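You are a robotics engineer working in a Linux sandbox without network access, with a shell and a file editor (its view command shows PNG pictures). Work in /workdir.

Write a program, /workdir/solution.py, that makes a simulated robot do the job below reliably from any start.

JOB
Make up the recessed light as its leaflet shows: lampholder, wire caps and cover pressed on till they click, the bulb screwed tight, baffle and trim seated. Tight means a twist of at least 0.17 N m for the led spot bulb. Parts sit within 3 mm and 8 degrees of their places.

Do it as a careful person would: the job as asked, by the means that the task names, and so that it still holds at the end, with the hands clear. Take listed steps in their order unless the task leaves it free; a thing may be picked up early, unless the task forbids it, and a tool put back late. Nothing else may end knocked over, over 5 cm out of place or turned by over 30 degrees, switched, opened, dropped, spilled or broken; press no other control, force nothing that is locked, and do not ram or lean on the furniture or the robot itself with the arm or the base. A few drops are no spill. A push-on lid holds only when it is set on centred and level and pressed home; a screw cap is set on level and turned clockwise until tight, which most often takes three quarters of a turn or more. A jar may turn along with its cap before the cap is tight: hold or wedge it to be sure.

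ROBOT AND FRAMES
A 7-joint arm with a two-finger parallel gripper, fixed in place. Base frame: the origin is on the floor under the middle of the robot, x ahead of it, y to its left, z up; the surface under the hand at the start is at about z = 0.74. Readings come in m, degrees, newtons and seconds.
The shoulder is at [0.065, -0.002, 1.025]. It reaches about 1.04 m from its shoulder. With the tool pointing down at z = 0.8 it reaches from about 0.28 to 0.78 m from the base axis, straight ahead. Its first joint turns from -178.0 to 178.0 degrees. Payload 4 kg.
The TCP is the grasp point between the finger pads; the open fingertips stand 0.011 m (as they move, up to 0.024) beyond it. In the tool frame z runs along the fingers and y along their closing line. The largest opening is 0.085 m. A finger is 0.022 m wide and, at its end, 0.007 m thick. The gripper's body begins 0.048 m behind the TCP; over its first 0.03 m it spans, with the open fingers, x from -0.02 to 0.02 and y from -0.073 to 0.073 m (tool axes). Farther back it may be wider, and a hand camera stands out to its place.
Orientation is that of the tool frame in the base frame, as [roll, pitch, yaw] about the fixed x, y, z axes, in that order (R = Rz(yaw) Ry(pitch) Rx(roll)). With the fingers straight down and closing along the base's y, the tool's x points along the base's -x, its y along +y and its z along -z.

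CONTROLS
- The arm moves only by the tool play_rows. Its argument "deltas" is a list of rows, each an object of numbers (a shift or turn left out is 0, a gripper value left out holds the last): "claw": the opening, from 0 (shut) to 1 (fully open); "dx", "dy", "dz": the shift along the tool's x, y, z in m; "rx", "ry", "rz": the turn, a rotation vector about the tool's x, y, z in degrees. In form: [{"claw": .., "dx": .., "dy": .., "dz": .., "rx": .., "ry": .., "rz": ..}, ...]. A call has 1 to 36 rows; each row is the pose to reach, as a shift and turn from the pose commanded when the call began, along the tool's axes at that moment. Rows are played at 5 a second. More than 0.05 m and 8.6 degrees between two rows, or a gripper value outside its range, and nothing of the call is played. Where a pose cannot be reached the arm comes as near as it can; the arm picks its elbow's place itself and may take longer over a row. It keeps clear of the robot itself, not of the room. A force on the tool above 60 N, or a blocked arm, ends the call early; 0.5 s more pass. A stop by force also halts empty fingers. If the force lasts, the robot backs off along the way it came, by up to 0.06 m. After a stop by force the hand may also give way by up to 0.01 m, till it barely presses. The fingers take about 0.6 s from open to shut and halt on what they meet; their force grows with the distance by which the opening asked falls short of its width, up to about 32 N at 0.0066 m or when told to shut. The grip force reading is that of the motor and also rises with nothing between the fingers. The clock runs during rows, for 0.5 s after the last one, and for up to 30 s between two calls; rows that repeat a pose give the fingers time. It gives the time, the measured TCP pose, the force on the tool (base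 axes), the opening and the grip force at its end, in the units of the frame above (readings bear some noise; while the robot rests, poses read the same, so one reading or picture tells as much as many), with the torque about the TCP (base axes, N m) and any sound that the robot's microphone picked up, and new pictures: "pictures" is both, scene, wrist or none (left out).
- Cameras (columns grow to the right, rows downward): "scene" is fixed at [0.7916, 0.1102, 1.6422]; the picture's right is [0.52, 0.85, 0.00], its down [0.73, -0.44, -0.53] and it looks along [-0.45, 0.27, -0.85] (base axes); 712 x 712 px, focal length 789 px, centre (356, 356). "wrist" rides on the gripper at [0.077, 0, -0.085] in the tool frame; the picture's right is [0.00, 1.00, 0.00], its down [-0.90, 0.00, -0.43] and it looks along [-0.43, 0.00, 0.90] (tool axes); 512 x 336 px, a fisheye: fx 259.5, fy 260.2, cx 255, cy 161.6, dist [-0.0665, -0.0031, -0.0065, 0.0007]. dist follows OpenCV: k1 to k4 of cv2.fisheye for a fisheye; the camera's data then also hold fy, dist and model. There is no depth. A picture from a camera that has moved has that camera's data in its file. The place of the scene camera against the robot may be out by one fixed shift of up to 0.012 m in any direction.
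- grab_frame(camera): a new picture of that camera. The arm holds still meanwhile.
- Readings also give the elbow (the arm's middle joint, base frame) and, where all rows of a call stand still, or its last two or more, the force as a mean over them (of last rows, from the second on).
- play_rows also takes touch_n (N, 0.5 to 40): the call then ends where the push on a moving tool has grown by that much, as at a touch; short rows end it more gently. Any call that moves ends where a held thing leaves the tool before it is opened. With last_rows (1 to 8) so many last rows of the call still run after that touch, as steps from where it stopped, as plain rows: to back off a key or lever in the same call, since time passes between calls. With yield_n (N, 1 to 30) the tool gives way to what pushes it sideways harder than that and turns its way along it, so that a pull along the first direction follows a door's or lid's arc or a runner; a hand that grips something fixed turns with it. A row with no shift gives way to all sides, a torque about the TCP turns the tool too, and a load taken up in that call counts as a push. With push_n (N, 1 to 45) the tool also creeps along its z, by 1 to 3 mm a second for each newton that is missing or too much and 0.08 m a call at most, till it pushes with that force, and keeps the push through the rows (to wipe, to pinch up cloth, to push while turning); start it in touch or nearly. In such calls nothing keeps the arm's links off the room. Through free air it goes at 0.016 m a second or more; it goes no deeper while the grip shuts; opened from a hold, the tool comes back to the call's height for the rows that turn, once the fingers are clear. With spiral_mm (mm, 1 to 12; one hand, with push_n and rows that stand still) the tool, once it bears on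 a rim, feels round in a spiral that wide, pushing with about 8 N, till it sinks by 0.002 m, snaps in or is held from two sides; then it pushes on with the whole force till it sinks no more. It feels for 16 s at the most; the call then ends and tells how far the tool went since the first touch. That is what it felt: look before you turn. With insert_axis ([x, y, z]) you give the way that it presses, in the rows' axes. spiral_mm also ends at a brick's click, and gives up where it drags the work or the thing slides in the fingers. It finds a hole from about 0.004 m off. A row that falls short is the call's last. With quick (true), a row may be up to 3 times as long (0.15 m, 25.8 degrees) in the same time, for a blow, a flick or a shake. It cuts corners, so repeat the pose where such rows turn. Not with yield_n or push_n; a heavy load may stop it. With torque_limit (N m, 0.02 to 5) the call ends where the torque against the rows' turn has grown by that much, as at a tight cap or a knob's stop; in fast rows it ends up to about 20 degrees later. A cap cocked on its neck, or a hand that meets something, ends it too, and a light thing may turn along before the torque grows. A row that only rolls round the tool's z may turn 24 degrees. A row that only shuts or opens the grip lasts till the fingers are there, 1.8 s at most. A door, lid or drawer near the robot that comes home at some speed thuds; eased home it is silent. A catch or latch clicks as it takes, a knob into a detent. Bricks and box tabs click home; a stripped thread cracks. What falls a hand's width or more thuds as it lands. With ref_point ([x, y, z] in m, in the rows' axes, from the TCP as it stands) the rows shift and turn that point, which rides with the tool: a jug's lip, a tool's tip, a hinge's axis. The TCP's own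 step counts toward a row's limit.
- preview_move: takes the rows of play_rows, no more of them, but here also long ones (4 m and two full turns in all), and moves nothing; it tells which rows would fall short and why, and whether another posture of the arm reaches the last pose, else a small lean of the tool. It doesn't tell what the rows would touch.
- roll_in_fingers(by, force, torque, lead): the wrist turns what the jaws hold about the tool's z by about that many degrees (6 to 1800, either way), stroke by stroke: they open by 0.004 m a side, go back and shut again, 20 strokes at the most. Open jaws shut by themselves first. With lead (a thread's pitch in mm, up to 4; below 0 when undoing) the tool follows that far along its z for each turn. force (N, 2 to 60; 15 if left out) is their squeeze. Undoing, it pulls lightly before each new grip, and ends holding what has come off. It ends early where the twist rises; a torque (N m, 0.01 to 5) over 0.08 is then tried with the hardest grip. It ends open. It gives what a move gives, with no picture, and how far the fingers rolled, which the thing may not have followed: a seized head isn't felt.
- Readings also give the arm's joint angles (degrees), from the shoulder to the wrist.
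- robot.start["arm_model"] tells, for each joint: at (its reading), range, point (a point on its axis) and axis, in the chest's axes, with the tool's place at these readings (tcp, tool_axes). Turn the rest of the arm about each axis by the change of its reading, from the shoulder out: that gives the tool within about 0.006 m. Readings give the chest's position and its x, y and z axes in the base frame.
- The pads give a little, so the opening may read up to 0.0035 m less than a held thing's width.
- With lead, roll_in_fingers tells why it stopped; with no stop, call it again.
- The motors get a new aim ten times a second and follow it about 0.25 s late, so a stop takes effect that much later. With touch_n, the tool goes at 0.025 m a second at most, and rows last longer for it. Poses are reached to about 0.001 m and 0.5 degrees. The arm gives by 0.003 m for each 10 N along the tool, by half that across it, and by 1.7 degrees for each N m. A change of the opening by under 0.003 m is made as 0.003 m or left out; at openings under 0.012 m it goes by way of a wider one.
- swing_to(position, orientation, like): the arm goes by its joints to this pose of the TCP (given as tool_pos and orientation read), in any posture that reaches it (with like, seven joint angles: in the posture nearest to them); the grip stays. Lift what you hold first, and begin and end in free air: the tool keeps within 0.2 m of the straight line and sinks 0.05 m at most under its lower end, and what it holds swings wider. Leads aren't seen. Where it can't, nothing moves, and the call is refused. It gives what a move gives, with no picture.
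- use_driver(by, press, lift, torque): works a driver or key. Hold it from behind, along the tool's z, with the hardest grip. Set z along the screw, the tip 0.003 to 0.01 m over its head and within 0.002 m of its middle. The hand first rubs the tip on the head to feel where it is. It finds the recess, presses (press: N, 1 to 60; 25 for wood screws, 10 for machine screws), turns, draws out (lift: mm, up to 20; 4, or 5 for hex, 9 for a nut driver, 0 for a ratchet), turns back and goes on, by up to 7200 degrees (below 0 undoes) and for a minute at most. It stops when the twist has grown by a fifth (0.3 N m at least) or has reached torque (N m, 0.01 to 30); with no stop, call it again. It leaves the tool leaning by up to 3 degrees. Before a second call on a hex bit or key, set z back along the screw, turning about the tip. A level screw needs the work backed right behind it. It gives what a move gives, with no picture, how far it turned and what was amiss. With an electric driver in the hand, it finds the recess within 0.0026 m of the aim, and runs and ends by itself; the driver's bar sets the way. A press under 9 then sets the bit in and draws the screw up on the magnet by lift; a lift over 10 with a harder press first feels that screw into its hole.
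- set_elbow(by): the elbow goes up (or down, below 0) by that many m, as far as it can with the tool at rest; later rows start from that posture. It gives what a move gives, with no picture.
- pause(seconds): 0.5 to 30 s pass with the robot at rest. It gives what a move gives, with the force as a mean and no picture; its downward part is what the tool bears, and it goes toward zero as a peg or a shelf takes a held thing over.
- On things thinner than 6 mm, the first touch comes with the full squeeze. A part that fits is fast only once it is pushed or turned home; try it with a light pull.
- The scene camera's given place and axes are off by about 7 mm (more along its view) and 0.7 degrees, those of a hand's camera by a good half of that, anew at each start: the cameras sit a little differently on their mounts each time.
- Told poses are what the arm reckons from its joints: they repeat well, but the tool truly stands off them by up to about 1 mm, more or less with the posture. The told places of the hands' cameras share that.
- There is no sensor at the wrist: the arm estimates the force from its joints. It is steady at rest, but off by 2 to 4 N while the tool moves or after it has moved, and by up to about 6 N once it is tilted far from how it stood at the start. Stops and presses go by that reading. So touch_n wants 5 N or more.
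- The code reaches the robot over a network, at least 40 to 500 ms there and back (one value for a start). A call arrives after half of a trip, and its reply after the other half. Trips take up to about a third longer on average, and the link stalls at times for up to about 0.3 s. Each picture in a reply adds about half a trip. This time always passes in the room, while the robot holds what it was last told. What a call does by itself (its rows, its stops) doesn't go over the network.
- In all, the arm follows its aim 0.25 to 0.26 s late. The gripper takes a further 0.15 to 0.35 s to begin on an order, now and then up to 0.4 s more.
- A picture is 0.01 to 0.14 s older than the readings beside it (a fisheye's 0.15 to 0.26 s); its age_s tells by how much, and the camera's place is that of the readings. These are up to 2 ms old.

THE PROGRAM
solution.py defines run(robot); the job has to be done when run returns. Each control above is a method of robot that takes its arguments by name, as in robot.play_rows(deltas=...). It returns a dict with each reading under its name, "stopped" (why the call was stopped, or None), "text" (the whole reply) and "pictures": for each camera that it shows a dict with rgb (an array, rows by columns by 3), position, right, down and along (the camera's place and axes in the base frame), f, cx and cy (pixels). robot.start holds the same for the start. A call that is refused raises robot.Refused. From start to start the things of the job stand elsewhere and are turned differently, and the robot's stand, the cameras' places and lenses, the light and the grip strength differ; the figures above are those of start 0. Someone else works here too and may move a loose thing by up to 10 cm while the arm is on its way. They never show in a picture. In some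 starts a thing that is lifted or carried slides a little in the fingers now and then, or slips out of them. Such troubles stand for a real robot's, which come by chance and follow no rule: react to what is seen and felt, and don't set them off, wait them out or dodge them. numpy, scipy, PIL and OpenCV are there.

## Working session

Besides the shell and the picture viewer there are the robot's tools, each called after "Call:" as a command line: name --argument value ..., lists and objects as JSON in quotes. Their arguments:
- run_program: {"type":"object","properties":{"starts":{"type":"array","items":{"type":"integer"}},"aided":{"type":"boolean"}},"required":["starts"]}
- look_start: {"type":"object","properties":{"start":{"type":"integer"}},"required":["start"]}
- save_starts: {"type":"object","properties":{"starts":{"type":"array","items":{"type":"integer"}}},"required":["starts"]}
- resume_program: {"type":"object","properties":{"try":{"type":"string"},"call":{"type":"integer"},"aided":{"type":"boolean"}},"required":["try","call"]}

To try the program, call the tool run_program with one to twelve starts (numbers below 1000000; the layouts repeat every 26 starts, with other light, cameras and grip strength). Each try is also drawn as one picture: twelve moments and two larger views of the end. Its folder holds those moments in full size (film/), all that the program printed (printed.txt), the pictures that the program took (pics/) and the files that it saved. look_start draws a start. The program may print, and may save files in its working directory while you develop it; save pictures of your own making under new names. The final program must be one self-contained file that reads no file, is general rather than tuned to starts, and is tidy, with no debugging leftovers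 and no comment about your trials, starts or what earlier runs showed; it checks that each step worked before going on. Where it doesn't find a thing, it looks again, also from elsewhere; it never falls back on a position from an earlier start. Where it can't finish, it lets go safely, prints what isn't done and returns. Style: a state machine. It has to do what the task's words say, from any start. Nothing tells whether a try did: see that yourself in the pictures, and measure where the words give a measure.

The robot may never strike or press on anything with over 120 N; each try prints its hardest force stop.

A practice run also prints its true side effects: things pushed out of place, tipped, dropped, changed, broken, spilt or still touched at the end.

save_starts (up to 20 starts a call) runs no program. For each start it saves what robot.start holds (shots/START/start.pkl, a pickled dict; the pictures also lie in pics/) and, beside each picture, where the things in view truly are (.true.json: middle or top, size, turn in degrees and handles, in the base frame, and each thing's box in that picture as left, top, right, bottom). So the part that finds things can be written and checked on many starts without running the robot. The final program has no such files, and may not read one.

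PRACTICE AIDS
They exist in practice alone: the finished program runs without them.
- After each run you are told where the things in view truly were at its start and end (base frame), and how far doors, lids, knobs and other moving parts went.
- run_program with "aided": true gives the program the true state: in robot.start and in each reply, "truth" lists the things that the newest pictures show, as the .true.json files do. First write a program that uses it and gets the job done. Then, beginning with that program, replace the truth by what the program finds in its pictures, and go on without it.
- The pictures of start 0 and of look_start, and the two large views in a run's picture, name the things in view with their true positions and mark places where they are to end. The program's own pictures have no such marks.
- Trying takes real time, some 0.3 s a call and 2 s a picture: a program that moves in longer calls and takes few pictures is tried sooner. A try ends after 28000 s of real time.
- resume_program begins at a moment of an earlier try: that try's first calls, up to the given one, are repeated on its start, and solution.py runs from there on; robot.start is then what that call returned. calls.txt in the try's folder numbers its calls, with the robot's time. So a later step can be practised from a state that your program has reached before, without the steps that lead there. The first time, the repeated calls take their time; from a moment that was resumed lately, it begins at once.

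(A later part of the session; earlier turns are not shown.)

```bash
cd /workdir; cat dev/p4_bench.py; cat dev/dbg.py
```

```text
# ---------------------------------------------------------------- what is where

class Thing:
    """A thing on the bench. `view` is the picture that its pose was taken from."""

    def __init__(self, shape, pose, quality=1.0, view=None):
        self.shape, self.pose, self.quality, self.view = shape, pose, quality, view
        self.fixed = shape in (HOUSING, LEAFLET)

    @property
    def middle(self):
        return self.pose(self.shape.middle)

    @property
    def range(self):
        return np.linalg.norm(self.view.eye.p - self.middle) if self.view else 0.3


class Bench:
    """The things found so far, kept up to date from each picture."""

    def __init__(self, housing, leaflet):
        self.housing, self.leaflet = housing, leaflet
        self.things = [Thing(HOUSING, housing), Thing(LEAFLET, leaflet)]
        self.mirages = []
        self.table_marks = [leaflet([x, 0, 0]) for x in (-0.2, 0.2)]

    def solids(self, without=None):
        return [solid for thing in self.things if thing is not without for solid in solids_of(thing.shape, thing.pose)]

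    def loose(self, shape):
        return [thing for thing in self.things if thing.shape is shape and not thing.fixed]

    def left(self, shape):
        return shape.count - sum(thing.shape is shape and thing.fixed for thing in self.things)

    def forget(self, thing):
        self.things = [other for other in self.things if other is not thing]

    def hidden(self, points, view, things):
        """Which points lie inside or behind one of the things."""
        rays = points + np.arange(0, 0.2, 0.003)[:, None, None] * unit(view.eye.p - points)
        gaps = [solid.gap(rays) for thing in things for solid in solids_of(thing.shape, thing.pose)]
        return (np.min(gaps, axis=(0, 1)) < 0) if gaps else np.zeros(len(points), bool)

    def in_plain_sight(self, thing, view):
        points = thing.pose(thing.shape.hull[::max(1, len(thing.shape.hull) // 20)])
        others = [other for other in self.things if other is not thing]
        shown = view.shows(points) & ~self.hidden(points, view, others)
        return np.linalg.norm(view.eye.p - thing.middle) < 0.3 and shown.mean() > 0.85

    def borne(self, thing):
        """Whether there is something under a thing for it to rest on."""
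        points = thing.pose(thing.shape.hull)
        points[:, 2] = points[:, 2].min() - 0.012
        return points[0, 2] < TABLE or min(solid.gap(points).min() for solid in self.solids()) < 0

    def enter(self, new):
        """Takes in a sighting, unless it is off the bench or a part of something seen better."""
        x, y, _ = self.housing.inverse()(new.middle)
        if new.quality < 0.6 or not (-0.42 < x < 0.52 and -0.32 < y < 0.34):
            return
        if new.quality < 0.9 and any(shape is new.shape and np.linalg.norm(p - new.middle) < 0.02 for shape, p in self.mirages):
            return
        if not self.borne(new):
            return
        for old in self.loose(new.shape):
            apart = np.linalg.norm(old.middle - new.middle)
            if apart < new.shape.radius + 0.007:
                better = new.quality - 0.8 * new.range > old.quality - 0.8 * old.range - 0.03 * (old.view is not new.view)
                if better or old.view is None or (apart > 0.006 and old.view is not new.view and new.range < 0.3 and new.quality > 0.85):
                    old.pose, old.quality, old.view = new.pose, new.quality, new.view
                return
        rivals = [thing for thing in self.things if thing.fixed or thing.shape is STAND or new.quality < 0.8]
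        if not self.hidden(new.pose([UP * new.shape.height * 0.6]), new.view, rivals)[0]:
            self.things.append(new)

    def observe(self, view, fallen=None):
        """Takes in all that a picture shows; a `fallen` shape is also looked for on top of other things."""
        for shape, finder in FINDERS.items():
            floors = (TABLE, TABLE + 0.02) if shape is fallen else (TABLE,) if self.left(shape) else ()
            for found in sorted((found for floor in floors for found in finder(view, floor)), key=lambda f: -f.quality):
                self.enter(Thing(shape, found.pose, found.quality, view))
        for thing in list(self.things):
            if not thing.fixed and thing.view is not view and self.in_plain_sight(thing, view):
                there = fit(thing.shape, thing.pose, [view])
                if there.quality < 0.45 or (thing.shape is CAP and orangeness(view, there.pose(CAP.middle)) < 0.35):
                    self.forget(thing)
        for shape in FINDERS:
            ranked = sorted(self.loose(shape), key=lambda thing: -thing.quality - 0.1 * (thing.view is view))
            for thing in ranked[self.left(shape):]:
                if thing.quality < 0.8 or not self.left(shape):
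                    self.forget(thing)

    def mark_table(self):
        """Notes that there is table under everything now known."""
        self.table_marks += [thing.middle for thing in self.things if thing.quality > 0.8 and thing.shape is not LEAFLET]

    def on_table(self, point):
        """How far a point lies inside the part of the table that things were seen on."""
        marks = cv2.convexHull(np.array(self.table_marks)[:, :2].astype(np.float32))
        return cv2.pointPolygonTest(marks, tuple(point[:2]), True)

    def free_spots(self, thing, foot):
        """Places well inside the table and the arm's reach with room round them, the handiest first."""
        x, y = np.meshgrid(np.arange(-0.3, 0.4, 0.015), np.arange(-0.2, 0.2, 0.015))
        spots = self.housing(np.column_stack([x.ravel(), y.ravel(), 0 * x.ravel()]))
        inside = np.array([self.on_table(spot) for spot in spots])
        room = np.min([solid._replace(wall=0).gap(spots) for solid in self.solids(thing)], axis=0) - thing.shape.radius
        reach = np.linalg.norm((spots - foot)[:, :2], axis=1)
        cost = (100 * np.linalg.norm((spots - thing.middle)[:, :2], axis=1) + 1000 * np.maximum(0.06 - room, 0)
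                + 500 * np.maximum(np.abs(reach - 0.51) - 0.11, 0) + 1000 * np.maximum(0.025 - inside, 0))
        chosen = []
        for k in np.argsort(cost):
            if room[k] > 0.012 and inside[k] > 0 and all(np.linalg.norm(spots[k] - s) > 0.04 for s, _ in chosen):
                chosen.append((spots[k], cost[k]))
            if len(chosen) == 6:
                break
        return chosen


# ---------------------------------------------------------------- choosing grasps

# How the fingers take a part: the tool's pose in the part's frame, and the opening that they shut to.
# A hold that isn't `final` serves only to move the part to a better place on the table.
Hold = namedtuple("Hold", "tool width cost final")


def hold(point, depth, width, slant, cost, final=True):
    """The fingertips `depth` beyond a point of the part, slanted from its axis about their closing line."""
    R = tool_down(0, slant)
    return Hold(Pose(np.array(point) - R[:, 2] * (fingertip(width) - depth), R), width, cost, final)


def skew_hold(shape, skew, slant, aside):
    """A hold over the corners of a lying part, for where there is no room to take it straight across."""
    width = float(np.abs(heading(skew)[:2]) @ (2 * shape.radius, shape.height))
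    straight = hold(shape.middle, 0.005, round(width, 3), slant, 35 + 1000 * abs(aside), False)
    tool = straight.tool.turned(turn([skew, 0, 0]), shape.middle)
    return straight._replace(tool=tool.shifted(aside * tool.R[:, 0]))


def slants(least, most, step=15):
    return sorted({sign * slant for slant in range(least, most + 1, step) for sign in (1, -1)})


HOLDS = {
    HOLDER: [hold((0, 0, 0.026), 0.007, 0.038, s, 0.3 * abs(s), abs(s) <= 15) for s in slants(0, 105)]
    + [hold((0, 0, 0.012), 0.007, 0.038, s, 30, False) for s in slants(120, 165)],
    BULB: [hold((0, 0, 0.0555), 0.012, 0.050, s, 0.3 * abs(abs(s) - 34) + 20 * (s > 0), abs(s) < 80)
           for s in slants(14, 144, 10)]
    + [hold((0, 0, 0.012), 0.006, 0.026, s, 40, False) for s in slants(60, 135)],
    CAP: [hold((0, 0, 0.0115), 0.004, 0.014, s, 0.3 * abs(s), abs(s) <= 15) for s in slants(0, 15)]
    + [hold((0, 0, 0.0115), 0.004, 0.014, s, 0.5 * abs(abs(s) - 45) + 4 * (s > 0), False)
       for s in slants(31, 59, 7) + slants(75, 90)]
    + [hold((0, 0, 0.0075), 0.004, 0.014, s, 25, False) for s in slants(105, 135)]
    + [skew_hold(CAP, skew, s, aside) for skew in slants(25, 65, 20) + [90, -90]
       for s in slants(75, 105) for aside in (0, -0.005, 0.005)],
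    COVER: [hold((x, 0, 0.0), 0.0, 0.060, s, 0.4 * abs(s) + 500 * abs(x), abs(x) < 0.04 and abs(s) <= 40)
            for s in slants(0, 50, 10) for x in (0, -0.015, 0.015, -0.03, 0.03, -0.045, 0.045)],
    BAFFLE: [hold((0, y, 0.019 + 0.00012 * abs(s)), 0.0, 0.008, s, abs(s)) for s in slants(0, 15) for y in (-0.063, 0.063)],
    TRIM: [hold((0, y, 0.002), 0.0, 0.0225, s, 0.4 * abs(s)) for s in slants(0, 36, 12) for y in (-0.0638, 0.0638)],
}
HOVER = 0.045

# `grip` is the part's pose in the tool frame; `play` is how far each finger opens off it.
Grasp = namedtuple("Grasp", "tool grip hold play cost")
Move = namedtuple("Move", "grasp place play final cost")


class Planner:
    """Chooses how to take a part and where to put it, within the arm's reach and the room round the hand."""

    def __init__(self, arm, bench):
        self.arm, self.bench = arm, bench
        self.failed = []

    def snags(self, thing):
        """How often taking a part has gone wrong where it lies now."""
        return sum(np.linalg.norm(tool.p - thing.middle) < 0.04 for tool in self.failed)

    def strain(self, tools, width, plays, solids):
        """The cost of working at each tool pose (inf where it can't be done), and the fingers' play there."""
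        cost, play = np.full(len(tools), np.inf), np.zeros(len(tools))
        if not tools:
            return cost, play
        (low, posture), (high, above) = (self.arm.ease([tool.shifted(UP * k) for tool in tools]) for k in (0, HOVER))
        margin = np.minimum(low, high)
        able = np.nonzero((margin > 7) & (np.abs(posture - above).max(1) < 45))[0]
        wrist = hand(width)[hand(width)[:, 2] < -0.03]
        able = able[clearance(wrist, [tools[k] for k in able], [TABLE_TOP]) > 0.006]
        shut = clearance(hand(width), [tools[k] for k in able], solids, 0.01)
        able, shut = able[shut > 0.0005], shut[shut > 0.0005]
        for each in plays:
            gap = clearance(hand(width + 2 * each), [tools[k] for k in able], solids, 0.01)
            tight = 3000 * (0.01 - gap) + 2500 * (plays[0] - each) + 15000 * np.maximum(0.004 - gap, 0)
            better = (gap > 0.0015) & (tight < cost[able])
            cost[able[better]], play[able[better]] = tight[better], each
            able = able[gap < 0.01]
        cost += 2 * np.maximum(20 - margin, 0) + np.maximum(np.abs(posture[:, 0]) - 75, 0) + 6 * (posture[:, 5] < 0)
        for k in np.nonzero(np.isfinite(cost))[0]:
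            cost[k] += sum(40 for distance, angle in map(tools[k].apart, self.failed) if distance < 0.03 and angle < 25)
        return cost, play

    def grasps(self, shape, pose, solids, final_only=False):
        """For each hold that can be had on a part, the best way to get it."""
        floor = pose(shape.hull)[:, 2].min()
        spins = [pose @ level([0, 0, 0], spin) for spin in range(0, 360, 180 if shape is COVER else 15)]
        options = []
        for each in HOLDS[shape]:
            for spun in spins if each.final or not final_only else ():
                tool = spun @ each.tool
                if tool.axis[2] < -0.46 and abs(tool.R[2, 1]) < (0.14 if shape is CAP else 0.52):
                    up = unit(UP - tool.R[2, 1] * tool.R[:, 1])
                    tips = tool(hand(each.width)[hand(each.width)[:, 2] > 0])
                    options.append((each, spun, tool.shifted(up * max(0, floor + 0.0013 - tips[:, 2].min()) / up[2])))
        best = {}
        for width in {each.width for each, _, _ in options}:
            alike = [option for option in options if option[0].width == width]
            costs, plays = self.strain([tool for _, _, tool in alike], width, (0.008, 0.005, 0.0025), solids)
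            for (each, spun, tool), cost, play in zip(alike, costs, plays):
                cost += each.cost + 25 * abs(tool.R[2, 1])
                if np.isfinite(cost) and (id(each) not in best or cost < best[id(each)].cost):
                    best[id(each)] = Grasp(tool, tool.inverse() @ spun, each, play, cost)
        return sorted(best.values(), key=lambda grasp: grasp.cost)

    def placings(self, grasp, places, solids, final):
        """The moves that bring a grasped part to one of the places, the best first."""
        places = [place for place in places if (place @ grasp.grip.inverse()).axis[2] < (-0.25 if final else -0.46)]
        costs, plays = self.strain([place @ grasp.grip.inverse() for place in places], grasp.hold.width,
                                   (0.005, 0.002), solids)
        return [Move(grasp, places[k], plays[k], final, grasp.cost + costs[k])
                for k in np.argsort(costs) if np.isfinite(costs[k])]

    def homes(self, shape, home):
        return [home @ level([0, 0, 0], spin) for spin in range(0, 360, 180 if shape is COVER else 15)]

    def straight_home(self, shape, grasps, home, solids):
        best = None
        for grasp in grasps:
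            if grasp.hold.final and (best is None or grasp.cost < best.cost - 3):
                for move in self.placings(grasp, self.homes(shape, home), solids, True)[:1]:
                    best = move if best is None or move.cost < best.cost else best
        return best

    def rests(self, shape, spot, upright, solids):
        """The ways in which a part can rest at a spot; lying, only those from which it is easily taken up."""
        if upright:
            return [level(spot, yaw) for yaw in range(0, 360, 20)] if shape is not BULB else []
        if shape not in (HOLDER, BULB, CAP):
            return []
        poses = [lying(shape, spot, yaw, BULB_RISE * (shape is BULB)) @ level([0, 0, 0], 180) for yaw in range(0, 360, 20)]
        onward = hold(shape.middle, 0.0, 2 * shape.radius, -45, 0)
        costs = self.strain([pose @ onward.tool for pose in poses], onward.width, (0.008,), solids)[0]
        return [pose @ level([0, 0, 0], spin) for pose, cost in zip(poses, costs) if cost <= min(costs.min() + 8, 25)
                for spin in (0, 180)]

    def ways_aside(self, thing, grasps, upright):
        """The moves that put a part down at a free spot, the best first."""
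        solids, moves = self.bench.solids(thing), []
        for spot, cost in self.bench.free_spots(thing, self.arm.kin.foot):
            if moves and moves[0].cost < grasps[0].cost + cost + 5:
                break
            places = self.rests(thing.shape, spot, upright, solids)
            moves += [move._replace(cost=move.cost + cost)
                      for grasp in grasps for move in self.placings(grasp, places, solids, False)[:1]]
            moves.sort(key=lambda move: move.cost)
        return moves

    def plan(self, thing, pose, home, detours=2):
        """The best move home, else to a resting place from which at most `detours` - 1 more are needed."""
        solids = self.bench.solids(thing)
        grasps = self.grasps(thing.shape, pose, solids, not detours)
        direct = self.straight_home(thing.shape, grasps, home, solids)
        if not detours or not grasps or (direct and direct.cost < 45):
            return direct
        options = [direct] if direct else []
        for upright in (True, False):
            for move in self.ways_aside(thing, grasps[:8], upright)[:3]:
                if options and move.cost + 25 > min(option.cost for option in options):
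                    break
                then = self.plan(thing, move.place, home, detours - 1)
                if then:
                    options.append(move._replace(cost=move.cost + 25 + then.cost))
                    break
        return min(options, key=lambda move: move.cost, default=None)

    def pressing(self, point, width, solids, slants=(0,)):
        """The easiest tool pose with the fingertips on a point, or None."""
        tools = [Pose(point - R[:, 2] * fingertip(width) + UP * 0.011 * abs(R[2, 0]), R)
                 for R in (tool_down(yaw, slant) for yaw in range(0, 360, 15) for slant in slants)]
        costs = (self.strain(tools, width, (0.0,), solids)[0] + [0.5 * angle_between(tool.axis, -UP) for tool in tools]
                 + 0.05 * np.abs(self.arm.ease(tools)[1] - self.arm.joints).max(1))
        return tools[np.argmin(costs)] if np.isfinite(costs.min()) else None

    def slide(self, thing):
        """A free way along the table to where a part that can't be gripped can be, or None."""
        solids, options = self.bench.solids(thing), []
        inward = bearing(self.arm.kin.foot - thing.pose.p)
        edge = np.vstack([np.linspace(a, b, 8) for a, b in zip(thing.shape.hull, np.roll(thing.shape.hull, 1, 0))])
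        for shift in (length * heading(inward + off) for length in (0.04, 0.07, 0.1) for off in slants(0, 90, 30)):
            end = thing.pose.shifted(shift)
            gaps = clearance(edge, between(thing.pose, end, 10), solids)
            if gaps.min() >= min(0.008, gaps[0] - 0.0005) and self.bench.on_table(end.p) > 0:
                options += [(grasp.cost + 100 * np.linalg.norm(shift), shift)
                            for grasp in self.grasps(thing.shape, end, solids)[:1]]
        return min(options, key=lambda option: option[0])[1] if options else None


import pickle as _pk
_n = [0]; _state = ["", ""]
def LOG(reply, tag=""):
    keep = [l for l in reply["text"].split("\n") if not l.startswith(("chest", "elbow", "joints allow", "mean force", "grip_force"))]
    open("log.txt", "a").write(tag + " | ".join(keep).replace("joint angles","q").replace("orientation","o").replace("tool_pos","p").replace("grip_","").replace("the force on the tool changed by as much as was asked","TOUCH").split("; the commanded")[0].replace(", "," ") + "\n")
def _fmt(a):
    with np.printoptions(precision=4, suppress=True, linewidth=200):
        return " ".join(("%.4f" % x if isinstance(x, float) else str(x)) for x in a)
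def NOTE(*a):
    open("log.txt", "a").write("## " + _fmt(a) + "\n")
def TELL(*a):
    NOTE("!!", *a); print("%s/%s t%.0f:" % (_state[1], _state[0], _job[0].arm.reply["t"]), _fmt(a)[:150])
_job = [None]; _truth = [None]
def TRACE(state, job):
    _job[0] = job
    _state[:] = state, job.steps[0].shape.name.split()[-1] if job.steps else "end"
    open("log.txt", "a").write("==== %s %s\n" % (_state[1], state))
def SAVE(reply, arm):
    _n[0] += 1
    pic = list(reply["pictures"].values())[0]
    f = f"v{_n[0]:03d}_{_state[1]}_{_state[0]}.pkl"
    NOTE("pic", f); job = _job[0]; _truth[0] = reply.get("truth")
    tup = lambda P: None if P is None else (P.p, P.R)
    _pk.dump(dict(pic=pic, p=arm.pose.p, R=arm.pose.R, mount=arm.mount.copy(), width=arm.width, truth=reply.get("truth"), t=arm.reply["t"],
                  H=tup(job.bench.housing) if job.bench else None, grip=tup(job.grip), thing=tup(job.thing.pose) if job.thing else None,
                  things=[(x.shape.name, x.pose.p, x.pose.R, x.fixed) for x in job.bench.things] if job.bench else []), open(f, "wb"))
_KEY = {'lampholder': 'lampholder', 'bulb': 'bulb', 'wire cap': 'cap', 'cover': 'cover', 'baffle': 'baffle', 'trim': 'ring'}
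def TRUE(shape, pose):
    T = [t for t in _truth[0] or [] if _KEY[shape.name] in t["name"]]
    if not T: return "no truth"
    t = min(T, key=lambda t: np.linalg.norm(pose(shape.middle) - t["centre"]))
    return "true-est %s tilt %s/%.1f dyaw %.0f" % (((t["centre"] - pose(shape.middle)) * 1000).round(1), t["tilt"], angle_between(pose.axis, UP),
        wrap(t["yaw"] - bearing(pose.axis if abs(pose.axis[2]) < 0.9 else pose.R[:, 0])))
```

```bash
cd /workdir; cat dev/p5_job.py
```

```text
# ---------------------------------------------------------------- the job

# A step of the leaflet: the part's place in the housing's frame, how far over it the part is lined up,
# and the state that makes it fast there.
Step = namedtuple("Step", "shape home hover finish")
STEPS = [Step(HOLDER, level([0, 0, CAN_FLOOR]), 0.016, "press"),
         Step(BULB, level([0, 0, 0.049]), 0.020, "screw"),
         Step(CAP, level([BOX_AT, -WIRE_PITCH, 0.0405]), 0.017, "press"),
         Step(CAP, level([BOX_AT, WIRE_PITCH, 0.0405]), 0.017, "press"),
         Step(CAP, level([BOX_AT, 0, 0.0405]), 0.017, "press"),
         Step(COVER, level([BOX_AT, 0, 0.0535], 90), 0.016, "press"),
         Step(BAFFLE, level([0, 0, 0.0675]), 0.030, "seat"),
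         Step(TRIM, level([0, 0, 0.097]), 0.018, "seat")]
BULB_TIGHT_AT, BULB_PITCH_MM, BULB_TWIST = 0.039, 3.6, 0.25
LEANING = (0.02, 0.02, 0.01, 15, 15, 15)
IN_HAND = (0.004, 0.0007, 0.004, 2, 6, 2)
MOST_FAULTS, MOST_PICKS, MOST_MISSES = 5, 10, 5


class Job:
    """The state machine. Each state is a method that gives the name of the next one."""

    def __init__(self, robot):
        self.robot, self.arm = robot, Arm(robot)
        self.steps = list(STEPS)
        self.bench = self.planner = self.views = None
        self.thing = self.move = self.grip = self.seen = None
        self.faults = self.picks = self.misses = self.clicks = 0
        self.trouble, self.fallen = "", False

    def run(self):
        state = "survey"
        while state:
            TRACE(state, self)  # DBG
            try:
                state = getattr(self, state)()
            except (Fault, self.robot.Refused) as fault:
                TELL("FAULT", fault)  # DBG
                self.trouble = str(fault)
                self.faults += 1
                if self.faults > MOST_FAULTS + 3:
                    return self.report()
                state = "recover" if self.faults <= MOST_FAULTS else "give_up"

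    # ---- helpers

    @property
    def shape(self):
        return self.steps[0].shape

    @property
    def home(self):
        return self.bench.housing @ self.steps[0].home

    def update_solids(self):
        self.arm.solids = self.bench.solids(self.thing if self.grip else None)
        self.arm.load = self.grip(self.shape.hull) if self.grip else NOTHING

    def observe(self):
        view = self.arm.look()
        self.bench.observe(view, self.shape if self.fallen else None)
        self.update_solids()
        return view

    def go_to_view(self, target, distance, **options):
        """Takes the camera to a view of the target, from farther off where it can't come so near."""
        for more in (0.0, 0.03, 0.07, 0.13):
            pose = self.arm.pick_viewpoint(target, distance + more, **options)
            if pose:
                self.arm.travel(pose)
                return True
        return False

    def view_thing(self, along=-UP):
        distance = 0.15 if self.shape is CAP else 0.2
        return self.go_to_view(self.thing.middle, distance, along=along, past=self.bench.solids(self.thing))

    def lose_thing(self):
        """Forgets a part that isn't where it seemed to be."""
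        TELL("not where it was", self.thing.quality, self.thing.middle, TRUE(self.shape, self.thing.pose))  # DBG
        self.bench.mirages.append((self.shape, self.thing.middle))
        self.bench.forget(self.thing)
        self.update_solids()
        self.misses += 1
        if self.misses > MOST_MISSES:
            raise Fault("the " + self.shape.name + " was not found")
        return "locate"

    def holding(self):
        return self.grip is not None and self.arm.width > 0.5 * self.move.grasp.hold.width

    def see_grip(self):
        """The part's pose in the tool frame as the picture shows it, or None."""
        arm = self.arm
        between_pads = arm.pose @ level([0, 0, fingertip(arm.width) - 0.006])
        found = fit(self.shape, arm.pose @ self.seen, [arm.look()], IN_HAND, between_pads, (10, 6, 3, 2), 0.001)
        NOTE("grip q", found.quality, "moved", ((arm.pose.inverse() @ found.pose).p - self.seen.p) * 1000, float(found.pose.apart(arm.pose @ self.seen)[1]), TRUE(self.shape, arm.pose @ self.grip))  # DBG
        return arm.pose.inverse() @ found.pose if found.quality > 0.55 else None

    def check_grip(self):
        """Whether the part has slid in the fingers since it was last seen there; if so, the grip is corrected."""
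        if not self.holding():
            raise Fault("the " + self.shape.name + " slipped out of the fingers")
        seen = self.see_grip() or self.seen
        distance, angle = seen.apart(self.seen)
        if distance < 0.0013 and angle < 2.5:
            return False
        self.grip, self.seen = seen @ self.seen.inverse() @ self.grip, seen
        self.update_solids()
        NOTE("slid %.1f mm %.1f deg" % (distance * 1000, angle), TRUE(self.shape, self.arm.pose @ self.grip))  # DBG
        return True

    def tool_for(self, place):
        return place @ self.grip.inverse()

    def line_up(self, place):
        """Brings the held part to a place in free air, making up for any slide in the fingers."""
        for _ in range(3):
            if self.arm.lower(self.tool_for(place), 0.005, 8) > 0.004:
                raise Fault("the hand met something on the way down")
            if not self.check_grip():
                break

    def height_over(self, place):
        return (self.arm.pose @ self.grip).p[2] - place.p[2]

    def let_go(self, place, play):
        """Opens the fingers off the part, which stays at the place, and lifts the hand clear of it."""
        self.arm.set_opening(self.arm.width + 2 * play)
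        self.thing.pose, self.thing.view, self.grip = place, None, None
        self.update_solids()
        self.arm.go(self.arm.pose.shifted(UP * HOVER), 0.01)

    def fingers_on(self, point, width, slants=(0,)):
        """Sets the fingertips on the part at a point; gives how much higher they met it."""
        tool = self.planner.pressing(point, width, self.bench.solids(self.thing), slants)
        if tool is None:
            raise Fault("the fingers can't get at the " + self.shape.name)
        self.arm.travel(tool.shifted(UP * 0.03))
        self.arm.set_opening(width)
        self.arm.go(tool.shifted(UP * 0.016), 0.01)
        self.arm.line(tool.shifted(-UP * 0.004), 0.002, touch_n=6)
        self.arm.push(8, 4)
        return tool

    # ---- finding the way about

    def survey(self):
        """Sweeps the hand's camera over the bench, which the scene camera points at, until the housing shows."""
        arm, scene = self.arm, self.robot.start["pictures"]["scene"]
        eye, along = np.array(scene["position"]), np.array(scene["along"])
        middle = bearing(eye + along * (TABLE - eye[2]) / along[2] - arm.kin.foot)
        self.views, housing = [], Fit(None, 0.0)
        for offs, radius in (((-39, -13, 13), 0.5), ((-52, -26, 0, 26), 0.58), ((-78, -65, 39), 0.5)):
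            sides = [middle + off for off in offs]
            for side in sides if bearing(arm.pose.p - arm.kin.foot) < np.mean(sides) else sides[::-1]:
                target = arm.kin.foot + radius * heading(side) + TABLE * UP
                if arm.swing(viewpoint(target, 0.46, side, CAMERA_LEAN, 0)):
                    self.views.append(arm.look())
                    housing = max([housing] + find_housing(self.views[-1]), key=lambda found: found.quality)
            if housing.quality > 0.5:
                self.bench = Bench(housing.pose, find_leaflet(self.views, housing.pose))
                return "calibrate"
        raise Fault("the housing was not found")

    def calibrate(self):
        """Views the housing from four sides, to fix its place and the camera's place on the hand."""
        arm, housing = self.arm, self.bench.housing
        arm.solids = self.bench.solids()
        side = bearing(housing.p - arm.kin.foot)
        for off, target, distance in ((-135, (0.05, 0, 0.07), 0.23), (-45, (0.1, 0, 0.06), 0.19),
                                      (45, (0.02, 0, 0.08), 0.2), (135, (0.06, 0, 0.06), 0.23)):
            if self.go_to_view(housing(target), distance, yaws=[side + off + k for k in (-20, 0, 20)]):
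                self.views.append(arm.look())
        found, mount = fit_with_mount(HOUSING, housing, self.views)
        NOTE("housing", found.pose.p, bearing(found.pose.R[:, 0]), found.quality, mount)  # DBG
        if found.quality < 0.55:
            raise Fault("the housing could not be measured")
        arm.mount = mount
        self.bench = Bench(found.pose, find_leaflet(self.views[:-4], found.pose))
        self.planner = Planner(arm, self.bench)
        for view in self.views:
            self.bench.observe(view)
        self.bench.mark_table()
        self.update_solids()
        self.faults = 0
        return "locate"

    def search(self):
        """Looks for the step's part: where it was last, then all over the bench, then aslant."""
        self.arm.set_opening(FULL_OPEN)
        self.fallen = True
        grid = [self.bench.housing([x, y, 0.02]) for y, order in ((-0.14, 1), (0.1, -1))
                for x in (-0.25, -0.08, 0.09, 0.26, 0.4)[::order]]
        last = [at_height(self.thing.middle, TABLE + 0.02)] if self.thing else []
        for target in last + grid:
            if self.go_to_view(target, 0.28):
                self.observe()
            if self.bench.loose(self.shape):
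                return "locate"
        self.faults += 3  # DBG
        raise Fault("the " + self.shape.name + " was not found")

    def locate(self):
        """Takes a close look at the part that is to go in next."""
        parts = self.bench.loose(self.shape)
        if not parts:
            return "search"
        if self.thing not in parts:
            self.thing = min(parts, key=lambda part: self.planner.snags(part) + np.linalg.norm(part.middle - self.arm.pose.p))
        self.arm.set_opening(FULL_OPEN)
        self.thing.view = None
        if self.view_thing():
            self.observe()
        return "measure" if self.thing.view and self.thing in self.bench.things else self.lose_thing()

    def measure(self):
        """Adds slanted views, to see whether the part lies flat and which way round it is."""
        thing, shape = self.thing, self.shape
        views, pose, sense = [thing.view], thing.pose, 0.0
        NOTE("located", thing.pose.p, thing.quality, TRUE(shape, thing.pose))  # DBG
        for end in (1, -1):
            on_its_side = abs(pose.axis[2]) < 0.7
            aside = pose.axis if on_its_side else heading(bearing(self.arm.kin.foot - pose.p) + 45)
            if self.view_thing(-UP - end * unit(at_height(aside, 0)) * (1.0 if on_its_side else 0.6)):
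                views.append(self.arm.look())
            guesses = [pose.turned(turn(UP * yaw), thing.middle) for yaw in ((0, 90) if shape is HOLDER else (0,))]
            flat = best_fit(shape, guesses, views)
            leaning = fit(shape, flat.pose, views, LEANING, reaches=(12, 8, 5, 3, 2))
            pose, thing.quality = leaning if leaning.quality > flat.quality + 0.12 else flat
            sense = sum(SENSES[shape](view, pose) for view in views) if shape in SENSES else 1.0
            NOTE("measured", flat.quality, leaning.quality, "sense", [round(float(SENSES[shape](view, pose)), 3) for view in views] if shape in SENSES else "", TRUE(shape, pose))  # DBG
            if thing.quality > 0.75 and abs(sense) > 0.1 and (shape is not CAP or not on_its_side):
                break
        thing.pose = pose if sense >= 0 else reversed_ends(shape, pose)
        self.update_solids()
        return "plan" if thing.quality > 0.5 else self.lose_thing()

    # ---- moving a part

    def plan(self):
        self.move = self.planner.plan(self.thing, self.thing.pose, self.home)
        if self.move:
            NOTE("move", self.move.final, float(self.move.cost), float(self.move.grasp.cost), "tool", self.move.grasp.tool.p, self.move.grasp.tool.axis, "w", self.move.grasp.hold.width, float(self.move.grasp.play), float(self.move.play), "to", self.move.place.p, self.move.place.axis)  # DBG
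            return "pick"
        if self.shape is COVER:
            return "drag"
        raise Fault("there is no way to take the " + self.shape.name)

    def drag(self):
        """Slides a part that can't be gripped to where it can, with the fingertips on its top."""
        shift = self.planner.slide(self.thing)
        self.picks += 1
        if shift is None or self.picks > MOST_PICKS:
            raise Fault("there is no way to take the " + self.shape.name)
        self.fingers_on(self.thing.pose(UP * self.shape.height), 0.0, range(0, 46, 15))
        self.arm.line(self.arm.pose.shifted(shift), 0.005, push_n=8, insert_axis=(-UP @ self.arm.pose.R).tolist())
        self.thing.pose = self.thing.pose.shifted(shift)
        self.update_solids()
        self.arm.go(self.arm.pose.shifted(UP * HOVER))
        return "locate"

    def pick(self):
        arm, thing, grasp = self.arm, self.thing, self.move.grasp
        self.picks += 1
        if self.picks > MOST_PICKS:
            raise Fault("the " + self.shape.name + " was taken up too often")
        arm.travel(grasp.tool.shifted(UP * HOVER))
        view = arm.look()
        found = fit(self.shape, thing.pose, [view], (0.002, 0.002, 0, 0, 0, 3))
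        NOTE("pre q", found.quality, (found.pose.p - thing.pose.p) * 1000, TRUE(self.shape, found.pose))  # DBG
        if found.quality < 0.4 or found.pose.apart(thing.pose)[0] > 0.004:
            self.planner.failed.append(grasp.tool)
            TELL("moved?", found.quality)  # DBG
            return "locate"
        arm.set_opening(grasp.hold.width + 2 * grasp.play)
        if arm.lower(grasp.tool, 0.005, 8) > 0.003:
            self.planner.failed.append(grasp.tool)
            raise Fault("the fingers met something beside the " + self.shape.name)
        arm.set_opening(0.0)
        self.grip = self.seen = grasp.grip.shifted((arm.pose.inverse() @ grasp.tool).p * (1, 0, 1))
        self.clicks = arm.clicks
        self.update_solids()
        if not self.holding() or arm.width > grasp.hold.width + 0.004:
            self.planner.failed.append(grasp.tool)
            self.let_go(thing.pose, grasp.play)
            raise Fault("the fingers did not take the " + self.shape.name)
        self.seen = self.see_grip() or self.seen
        arm.go(arm.pose.shifted(UP * HOVER), 0.01)
        self.check_grip()
        return "carry"

    def carry(self):
        """Takes the part over its place, turned as the hand can best put it down."""
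        move = self.move
        grasp, solids = move.grasp._replace(grip=self.grip), self.bench.solids(self.thing)
        places = self.planner.homes(self.shape, self.home) if move.final else []
        moves = (self.planner.placings(grasp, [move.place], solids, move.final)
                 or self.planner.placings(grasp, places, solids, True))
        if not moves:
            raise Fault("the " + self.shape.name + " has turned too far in the fingers")
        self.move = moves[0]
        self.arm.travel(self.tool_for(self.move.place).shifted(UP * HOVER))
        self.check_grip()
        return "insert" if move.final else "set_down"

    def set_down(self):
        place = self.move.place
        self.line_up(place.shifted(UP * 0.012))
        self.arm.line(self.tool_for(place).shifted(-UP * 0.004), 0.0015, touch_n=6)
        if self.height_over(place) > 0.002:
            self.arm.push(6, 4)
        NOTE("landed", self.height_over(place) * 1000)  # DBG
        self.let_go(place, self.move.play)
        return "locate"

    def insert(self):
        """Lowers the part into its place, feeling round for the opening where it lands too high."""
        arm, place, step = self.arm, self.move.place, self.steps[0]
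        for _ in range(2):
            self.line_up(place.shifted(UP * step.hover))
            arm.line(self.tool_for(place).shifted(-UP * 0.004), 0.0015, touch_n=6)
            NOTE("landed", self.height_over(place) * 1000)  # DBG
            arm.push(14 if step.finish == "press" else 6)
            NOTE("pushed", self.height_over(place) * 1000)  # DBG
            self.see_grip()  # DBG
            if self.height_over(place) > 0.003:
                TELL("spiral", self.height_over(place) * 1000)  # DBG
                arm.push(12, spiral_mm=4)
                NOTE("spiralled", self.height_over(place) * 1000)  # DBG
            if not self.holding():
                raise Fault("the part slipped out of the fingers")
            if self.height_over(place) <= 0.003:
                self.let_go(place, self.move.play)
                return step.finish
            arm.go(arm.pose.shifted(UP * 0.015), 0.005)
        raise Fault("the " + self.shape.name + " would not go in")

    # ---- making a part fast

    def press(self):
        """Presses on the part's top, harder and harder, until it clicks."""
        arm = self.arm
        tool = self.fingers_on(self.home(UP * self.shape.height), 0.026 if self.shape is HOLDER else 0.0)
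        proud = arm.pose.p[2] - tool.p[2]
        NOTE("proud", proud * 1000, arm.clicks - self.clicks)  # DBG
        for force in (20, 32, 45) if -0.003 < proud < 0.005 else ():
            if arm.clicks == self.clicks:
                arm.push(force, 10)
                NOTE("pressed", force, (arm.pose.p[2] - tool.p[2]) * 1000, arm.clicks - self.clicks)  # DBG
        proud = arm.pose.p[2] - tool.p[2]
        arm.go(tool.shifted(UP * HOVER), 0.01)
        if arm.clicks == self.clicks or abs(proud) > 0.0025:
            raise Fault("the " + self.shape.name + " did not click home")
        return "advance"

    def screw(self):
        """Takes the bulb from above and turns it in until the twist rises at once on a new try."""
        arm = self.arm
        tool = self.planner.pressing(self.home(UP * (BULB.height - 0.017)), 0.05, self.bench.solids(self.thing))
        if tool is None:
            raise Fault("the fingers can't get at the bulb")
        arm.travel(tool.shifted(UP * HOVER))
        arm.set_opening(0.068)
        found = fit(BULB, self.home, [arm.look()], (0.004, 0.004, 0.004, 0, 0, 0))
        NOTE("bulb", found.quality, (found.pose.p - self.home.p) * 1000, TRUE(BULB, found.pose))  # DBG
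        if arm.lower(tool, 0.005, 8) > 0.003:
            raise Fault("the fingers met the bulb's top")
        for _ in range(5):
            reply = arm.note(self.robot.roll_in_fingers(by=1300, force=20, torque=BULB_TWIST, lead=BULB_PITCH_MM))
            if "twist" in (reply["stopped"] or "") and reply["fingers rolled"] < 45:
                break
        else:
            raise Fault("the bulb did not come tight")
        arm.go(arm.pose.shifted(UP * HOVER), 0.01)
        self.thing.pose = self.bench.housing @ level(UP * BULB_TIGHT_AT)
        tool = self.fingers_on(self.thing.pose(UP * BULB.height), 0.0)
        proud = arm.pose.p[2] - tool.p[2]
        NOTE("proud", proud * 1000)  # DBG
        arm.go(tool.shifted(UP * HOVER), 0.01)
        if abs(proud) > 0.003:
            raise Fault("the bulb is not all the way in")
        return "advance"

    def seat(self):
        """Checks from two sides that the ring lies level in its place."""
        self.arm.set_opening(FULL_OPEN)
        side = bearing(self.home.p - self.arm.kin.foot)
        views = [self.arm.look() for off in (-45, 45) if self.view_thing(heading(side + off) - 1.5 * UP)]
        found = fit(self.shape, self.home, views, (0.005, 0.005, 0.005, 4, 4, 0))
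        NOTE("seat", found.quality, (found.pose.p - self.home.p) * 1000, TRUE(self.shape, found.pose))  # DBG
        return "advance"

    def advance(self):
        self.thing.fixed = True
        self.steps.pop(0)
        self.thing, self.faults, self.picks, self.misses = None, 0, 0, 0
        self.fallen = False
        self.planner.failed.clear()
        return "locate" if self.steps else "retreat"

    # ---- trouble and the end

    def recover(self):
        """Frees the hand, puts aside what it still holds and takes the step up again."""
        if self.planner is None:
            self.bench = None
            self.arm.rise(0.1)
            return "survey"
        if not self.steps:
            return "retreat"
        if self.holding():
            self.arm.rise()
            self.check_grip()
            grasp = self.move.grasp._replace(grip=self.grip)
            moves = self.planner.ways_aside(self.thing, [grasp], True) or self.planner.ways_aside(self.thing, [grasp], False)
            self.move = moves[0] if moves else self.move._replace(place=self.thing.pose, final=False)
            return "carry"
        if self.grip:
            self.thing.pose, self.grip = self.arm.pose @ self.grip, None
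            self.bench.forget(self.thing)
            self.update_solids()
        self.arm.rise()
        return "locate"

    def give_up(self):
        """Sets down what the hand still holds where it was taken from."""
        if self.holding():
            tool = self.tool_for(self.thing.pose)
            self.arm.travel(tool.shifted(UP * HOVER))
            self.arm.lower(tool.shifted(-UP * 0.004))
            self.let_go(self.thing.pose, 0.004)
        return "retreat"

    def retreat(self):
        self.arm.rise(0.06)
        return "report"

    def report(self):
        if self.steps:
            print("Not done:", ", ".join(step.shape.name for step in self.steps), "-", self.trouble)
        else:
            print("The light is made up.")


def run(robot):
    Job(robot).run()
```

```bash
cd /workdir; cat dev/lg.sh dev/show.py dev/slides.py dev/loss.py dev/lib.py; ls runs | tail -20; ls runs/023*start2 | head -30; nproc; free -g
```

```text
# lg.sh rundir-prefix [pattern]: notes of a run
for d in /workdir/runs/$1; do echo "# $d"
grep -E "^(##|====)" $d/log.txt | grep -v "## pic" | sed 's/true-est/T/; s/^## //; s/  */ /g; s/\(\.[0-9][0-9]\)[0-9][0-9]\b/\1/g' | awk '/^====/{st=$2"/"$3; next}{print st": "$0}' | grep -E "${2:-.}" | cut -c1-${3:-150}; done
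import sys; sys.path.insert(0,'/workdir/dev')
from lib import *
# show.py run cols scale half n1 n2 ...  : draws held/target part
SH={s.name.split()[-1]:s for s in FINDERS}
run=glob.glob(f'/workdir/runs/{int(sys.argv[1]):03d}_start*')[0]; cols=int(sys.argv[2]); sc=float(sys.argv[3]); half=int(sys.argv[4]); ims=[]
for n in sys.argv[5:]:
    if ':' in n:
        r,n=n.split(':'); run=glob.glob(f'/workdir/runs/{int(r):03d}_start*')[0]
    f=glob.glob(f'{run}/v{int(n):03d}_*.pkl')[0]; v=loadv(f); d=v.d; sh=SH.get(v.name.split('_')[1])
    pose=v.tool@Pose(*d['grip']) if d['grip'] else Pose(*d['thing']) if d['thing'] else None
    im=draw(v,[(sh,pose)] if pose and sh else [],sc,0.8,(pose(sh.middle),half) if half and pose else None)
    cv2.putText(im,run[-12:].strip('/ns')+' '+v.name[:-4],(3,14),0,0.45,(255,255,0),1); ims.append(im)
while len(ims)%cols: ims.append(ims[0]*0)
cv2.imwrite('/tmp/m.png',np.vstack([np.hstack(ims[k:k+cols]) for k in range(0,len(ims),cols)]))
import sys; sys.path.insert(0,'/workdir/dev')
from lib import *
KEY={'lampholder':'lampholder','bulb':'bulb','cap':'cap','cover':'cover','baffle':'baffle','trim':'ring'}
SH={s.name.split()[-1]:s for s in FINDERS}
def carries(pats):
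    for d in sorted(sum((glob.glob('/workdir/runs/'+a) for a in pats),[])):
        cur=[]
        for f in sorted(glob.glob(d+'/v*.pkl')):
            x=pickle.load(open(f,'rb'))
            if x['grip'] is None or not x['truth']:
                if cur: yield d,cur
                cur=[]; continue
            n=os.path.basename(f).split('_')[1]; tool=Pose(x['p'],x['R']); est=(tool@Pose(*x['grip']))(SH[n].middle)
            T=[t for t in x['truth'] if KEY[n] in t['name']]
            if T: cur.append((f,n,tool,min(T,key=lambda t:np.linalg.norm(est-t['centre'])),x))
        if cur: yield d,cur
if __name__=='__main__':
  for d,c in carries(sys.argv[1:]):
    rel=[tool.inverse()(t['centre']) for f,n,tool,t,x in c]
    for k in range(1,len(c)):
        dv=(rel[k]-rel[k-1])*1000
        if np.linalg.norm(dv)>1.9:
            tool=c[k][2]
            print(d[-11:],os.path.basename(c[k][0])[:-4],f"k{k} dt {c[k][4]['t']-c[0][4]['t']:.0f} tool-frame {dv.round(1)} down-in-tool {(-UP@c[k-1][2].R).round(1)}>{(-UP@tool.R).round(1)} tilt {c[k-1][3]['tilt']}>{c[k][3]['tilt']} w {c[k-1][4]['width']}>{c[k][4]['width']}")
import re,glob,sys
# lists each carry: grip width, duration, path, outcome
tot={}
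for d in sorted(sum((glob.glob('/workdir/runs/'+a) for a in sys.argv[1:]),[])):
    L=open(d+'/log.txt').read().split('\n'); st=''; hold=None; mv=''
    for i,l in enumerate(L):
        if l.startswith('===='): st=l.split()[1:]
        if l.startswith('## move'): mv=l
        m=re.match(r't: ([\d.]+) \| p: \[([^\]]*)\].*width: ([\d.]+)',l)
        if m:
            t=float(m[1]); p=[float(x) for x in m[2].split()]; w=float(m[3])
            if hold:
                if 'left the tool' in l:
                    ax=re.search(r'tool \[[^\]]*\] \[([^\]]*)\]',mv)[1].split()[2]
                    print(d[-11:],st,f"LOST after {t-hold[0]:.1f}s lift {p[2]-hold[1][2]:.3f} away {((p[0]-hold[1][0])**2+(p[1]-hold[1][1])**2)**.5:.3f} w0 {hold[2]} wlast {last[2]} at {p} axisz {ax} final {mv.split()[2]} dt {t-last[0]:.1f}", 'row' if 'row' in l else 'swing'); hold=None; tot[st[0]][1]+=1
                elif w>hold[2]+0.002: hold=None
                elif abs(w-last[2])>0.00035: print('      ',d[-11:],st,f'width {last[2]}->{w} after {t-hold[0]:.1f}s lift {p[2]-hold[1][2]:.3f}') if '-w' in sys.argv else None
            elif st[1]=='pick' and i+2<len(L) and 'grip q' in L[i+2] and last[2]>w+0.002:
                hold=(t,p,w); tot.setdefault(st[0],[0,0])[0]+=1
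            last=(t,p,w)
print(tot)
import pickle,glob,sys,os,time
_D=os.path.dirname(os.path.abspath(__file__))
for _f in ('p1_geom.py','p2_view.py','p2b_find.py','p3_arm.py','p4_bench.py'): exec(compile(open(f'{_D}/{_f}').read(),f'{_D}/{_f}','exec'))
from mont import mont
np.set_printoptions(precision=4,suppress=True,linewidth=160)
def loadv(f,mount=None):
    d=pickle.load(open(f,'rb')); v=View(d['pic'],Pose(d['p'],d['R']),d.get('width',0.085),d.get('mount',np.zeros(6)) if mount is None else mount); v.d=d; v.name=os.path.basename(f); return v
def startv(i):
    s=pickle.load(open(f'/workdir/shots/{i}/start.pkl','rb'))
    return View(s['pictures']['wrist'],Pose(np.array(s['tool_pos']),Rotation.from_euler('xyz',s['orientation'],degrees=True).as_matrix()),0.085,np.zeros(6))
def bgr(v,gamma=1): return (255*(np.clip(v.rgb,0,255)/255)**gamma).astype(np.uint8)[:,:,::-1].copy()
def draw(v,items,sc=1,gamma=0.8,crop=None):
    im=cv2.resize(bgr(v,gamma),None,fx=sc,fy=sc,interpolation=cv2.INTER_CUBIC)
    for it in items:
        sh,pose=it[:2]; col=it[3] if len(it)>3 else (0,255,0)
        for e in sh.edges:
            o=outline(e,pose.inverse()(v.eye.p))
            if o is None: continue
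            for p,s in zip(v.project(pose(o[0])),v.shows(pose(o[0]),0)):
                q=((p+.5)*sc-.5).round().astype(int); cv2.rectangle(im,tuple(q),tuple(q+(sc>1.5)),col if s else (0,0,255),-1)
        if len(it)>2 and it[2]: cv2.putText(im,it[2],tuple((v.project(pose.p)*sc).astype(int)),0,0.45,(255,0,0),1)
    if crop is not None:
        c=(v.project(crop[0])*sc).astype(int); h=crop[1]
        im=cv2.getRectSubPix(im,(2*h,2*h),(float(c[0]),float(c[1])))
    return im

def LOG(*a): pass
def NOTE(*a): pass
class FakeRobot:
    def __init__(s,i): s.start=pickle.load(open(f'/workdir/shots/{i}/start.pkl','rb'))
012_start0
013_start0
014_start0
015_start0
016_start0
017_start0
018_start0
019_start0
020_start0
021_start0
022_start0
022_start1
023_start12
023_start2
023_start20
023_start23
023_start24
023_start3
023_start6
023_start9
calls.txt
film
film.png
log.txt
pics
printed.txt
solution.py
v001_lampholder_survey.pkl
v002_lampholder_survey.pkl
v003_lampholder_survey.pkl
v004_lampholder_calibrate.pkl
v005_lampholder_calibrate.pkl
v006_lampholder_calibrate.pkl
v007_lampholder_calibrate.pkl
v008_lampholder_locate.pkl
v009_lampholder_measure.pkl
v010_lampholder_pick.pkl
v011_lampholder_pick.pkl
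v012_lampholder_pick.pkl
v013_lampholder_carry.pkl
v014_lampholder_insert.pkl
v015_lampholder_insert.pkl
v016_bulb_locate.pkl
v017_bulb_measure.pkl
v018_bulb_pick.pkl
v019_bulb_pick.pkl
v020_bulb_pick.pkl
v021_bulb_carry.pkl
v022_bulb_insert.pkl
v023_bulb_insert.pkl
2
               total        used        free      shared  buff/cache   available
Mem:               3           0           3           0           0           3
Swap:              0           0           0
```

```bash
cd /workdir; sed -i "s/st=''; hold=None; mv=''/st=['','']; hold=None; mv=''; last=(0,0,0)/" dev/loss.py; python3 dev/loss.py '02[0-3]*' '01*'; echo; python3 dev/slides.py '02[0-3]*'
```

```text
/020_start0 v012_lampholder_carry k2 dt 10 tool-frame [0.1 0.9 3.2] down-in-tool [-0.  0.  1.]>[-0.  0.  1.] tilt 0>3 w 0.0372>0.0367
/022_start0 v039_cap_carry k2 dt 15 tool-frame [-1.5  0.1  2. ] down-in-tool [-0.7  0.   0.7]>[0.7 0.  0.7] tilt 90>2 w 0.0136>0.0136
/022_start1 v130_trim_insert k4 dt 25 tool-frame [-0.5 -0.2 -3.1] down-in-tool [ 0. -0.  1.]>[-0.  0.  1.] tilt 0>2 w 0.0229>0.0229
023_start12 v021_bulb_carry k2 dt 18 tool-frame [-23.1  -0.7  15.6] down-in-tool [-0.4 -0.4  0.8]>[ 0.7 -0.   0.7] tilt 74>50 w 0.05>0.05
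/023_start2 v013_lampholder_carry k2 dt 19 tool-frame [-1.7  0.2  1.5] down-in-tool [0. 0. 1.]>[ 0. -0.  1.] tilt 0>2 w 0.0372>0.0368
023_start20 v116_baffle_insert k6 dt 25 tool-frame [ 0.1  0.3 -3.6] down-in-tool [0. 0. 1.]>[ 0.1 -0.   1. ] tilt 2>0 w 0.0079>0.0079
023_start23 v030_cap_pick k1 dt 2 tool-frame [-185.   187.8   -0. ] down-in-tool [0. 0. 1.]>[0. 0. 1.] tilt 90>90 w 0.0224>0.0224
023_start24 v013_lampholder_carry k2 dt 17 tool-frame [-2.4 -1.3  0.7] down-in-tool [-0.  0.  1.]>[0. 0. 1.] tilt 0>0 w 0.0377>0.0367
023_start24 v028_bulb_carry k2 dt 14 tool-frame [-1.3 -1.2  1.2] down-in-tool [-0.5 -0.1  0.9]>[ 0.7 -0.   0.7] tilt 75>2 w 0.0496>0.0496
/023_start3 v013_lampholder_carry k2 dt 17 tool-frame [ 0.3 -1.3  6.4] down-in-tool [-0.  0.  1.]>[ 0. -0.  1.] tilt 0>1 w 0.0368>0.0368
/023_start3 v020_bulb_pick k1 dt 2 tool-frame [-0.8 -0.1  1.8] down-in-tool [-0.3  0.2  0.9]>[-0.3  0.2  0.9] tilt 74>71 w 0.0489>0.0489
/023_start3 v021_bulb_carry k2 dt 12 tool-frame [-1.8 -0.8  0.4] down-in-tool [-0.3  0.2  0.9]>[ 0.8 -0.   0.6] tilt 71>0 w 0.0489>0.0489
/023_start3 v077_cap_carry k2 dt 18 tool-frame [ 1.5  1.3 -0.7] down-in-tool [0.6 0.  0.8]>[-0.8  0.   0.6] tilt 88>4 w 0.014>0.014
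/023_start6 v013_lampholder_carry k2 dt 12 tool-frame [ 1.1 -0.2  3. ] down-in-tool [-0.  0.  1.]>[-0.  0.  1.] tilt 0>1 w 0.0368>0.0368
/023_start6 v063_cap_pick k1 dt 2 tool-frame [-1.4 -0.8  1.4] down-in-tool [-0.7  0.   0.7]>[-0.7  0.   0.7] tilt 90>86 w 0.0136>0.0136
/023_start9 v056_cap_carry k2 dt 12 tool-frame [ -4.8  -0.  -46.8] down-in-tool [ 0. -0.  1.]>[-0. -0.  1.] tilt 90>44 w 0.0141>0.0109Traceback (most recent call last):
  File "/workdir/dev/loss.py", line 11, in <module>
    t=float(m[1]); p=[float(x) for x in m[2].split()]; w=float(m[3])
                      ~~~~~^^^
ValueError: could not convert string to float: '0.2263,'
```

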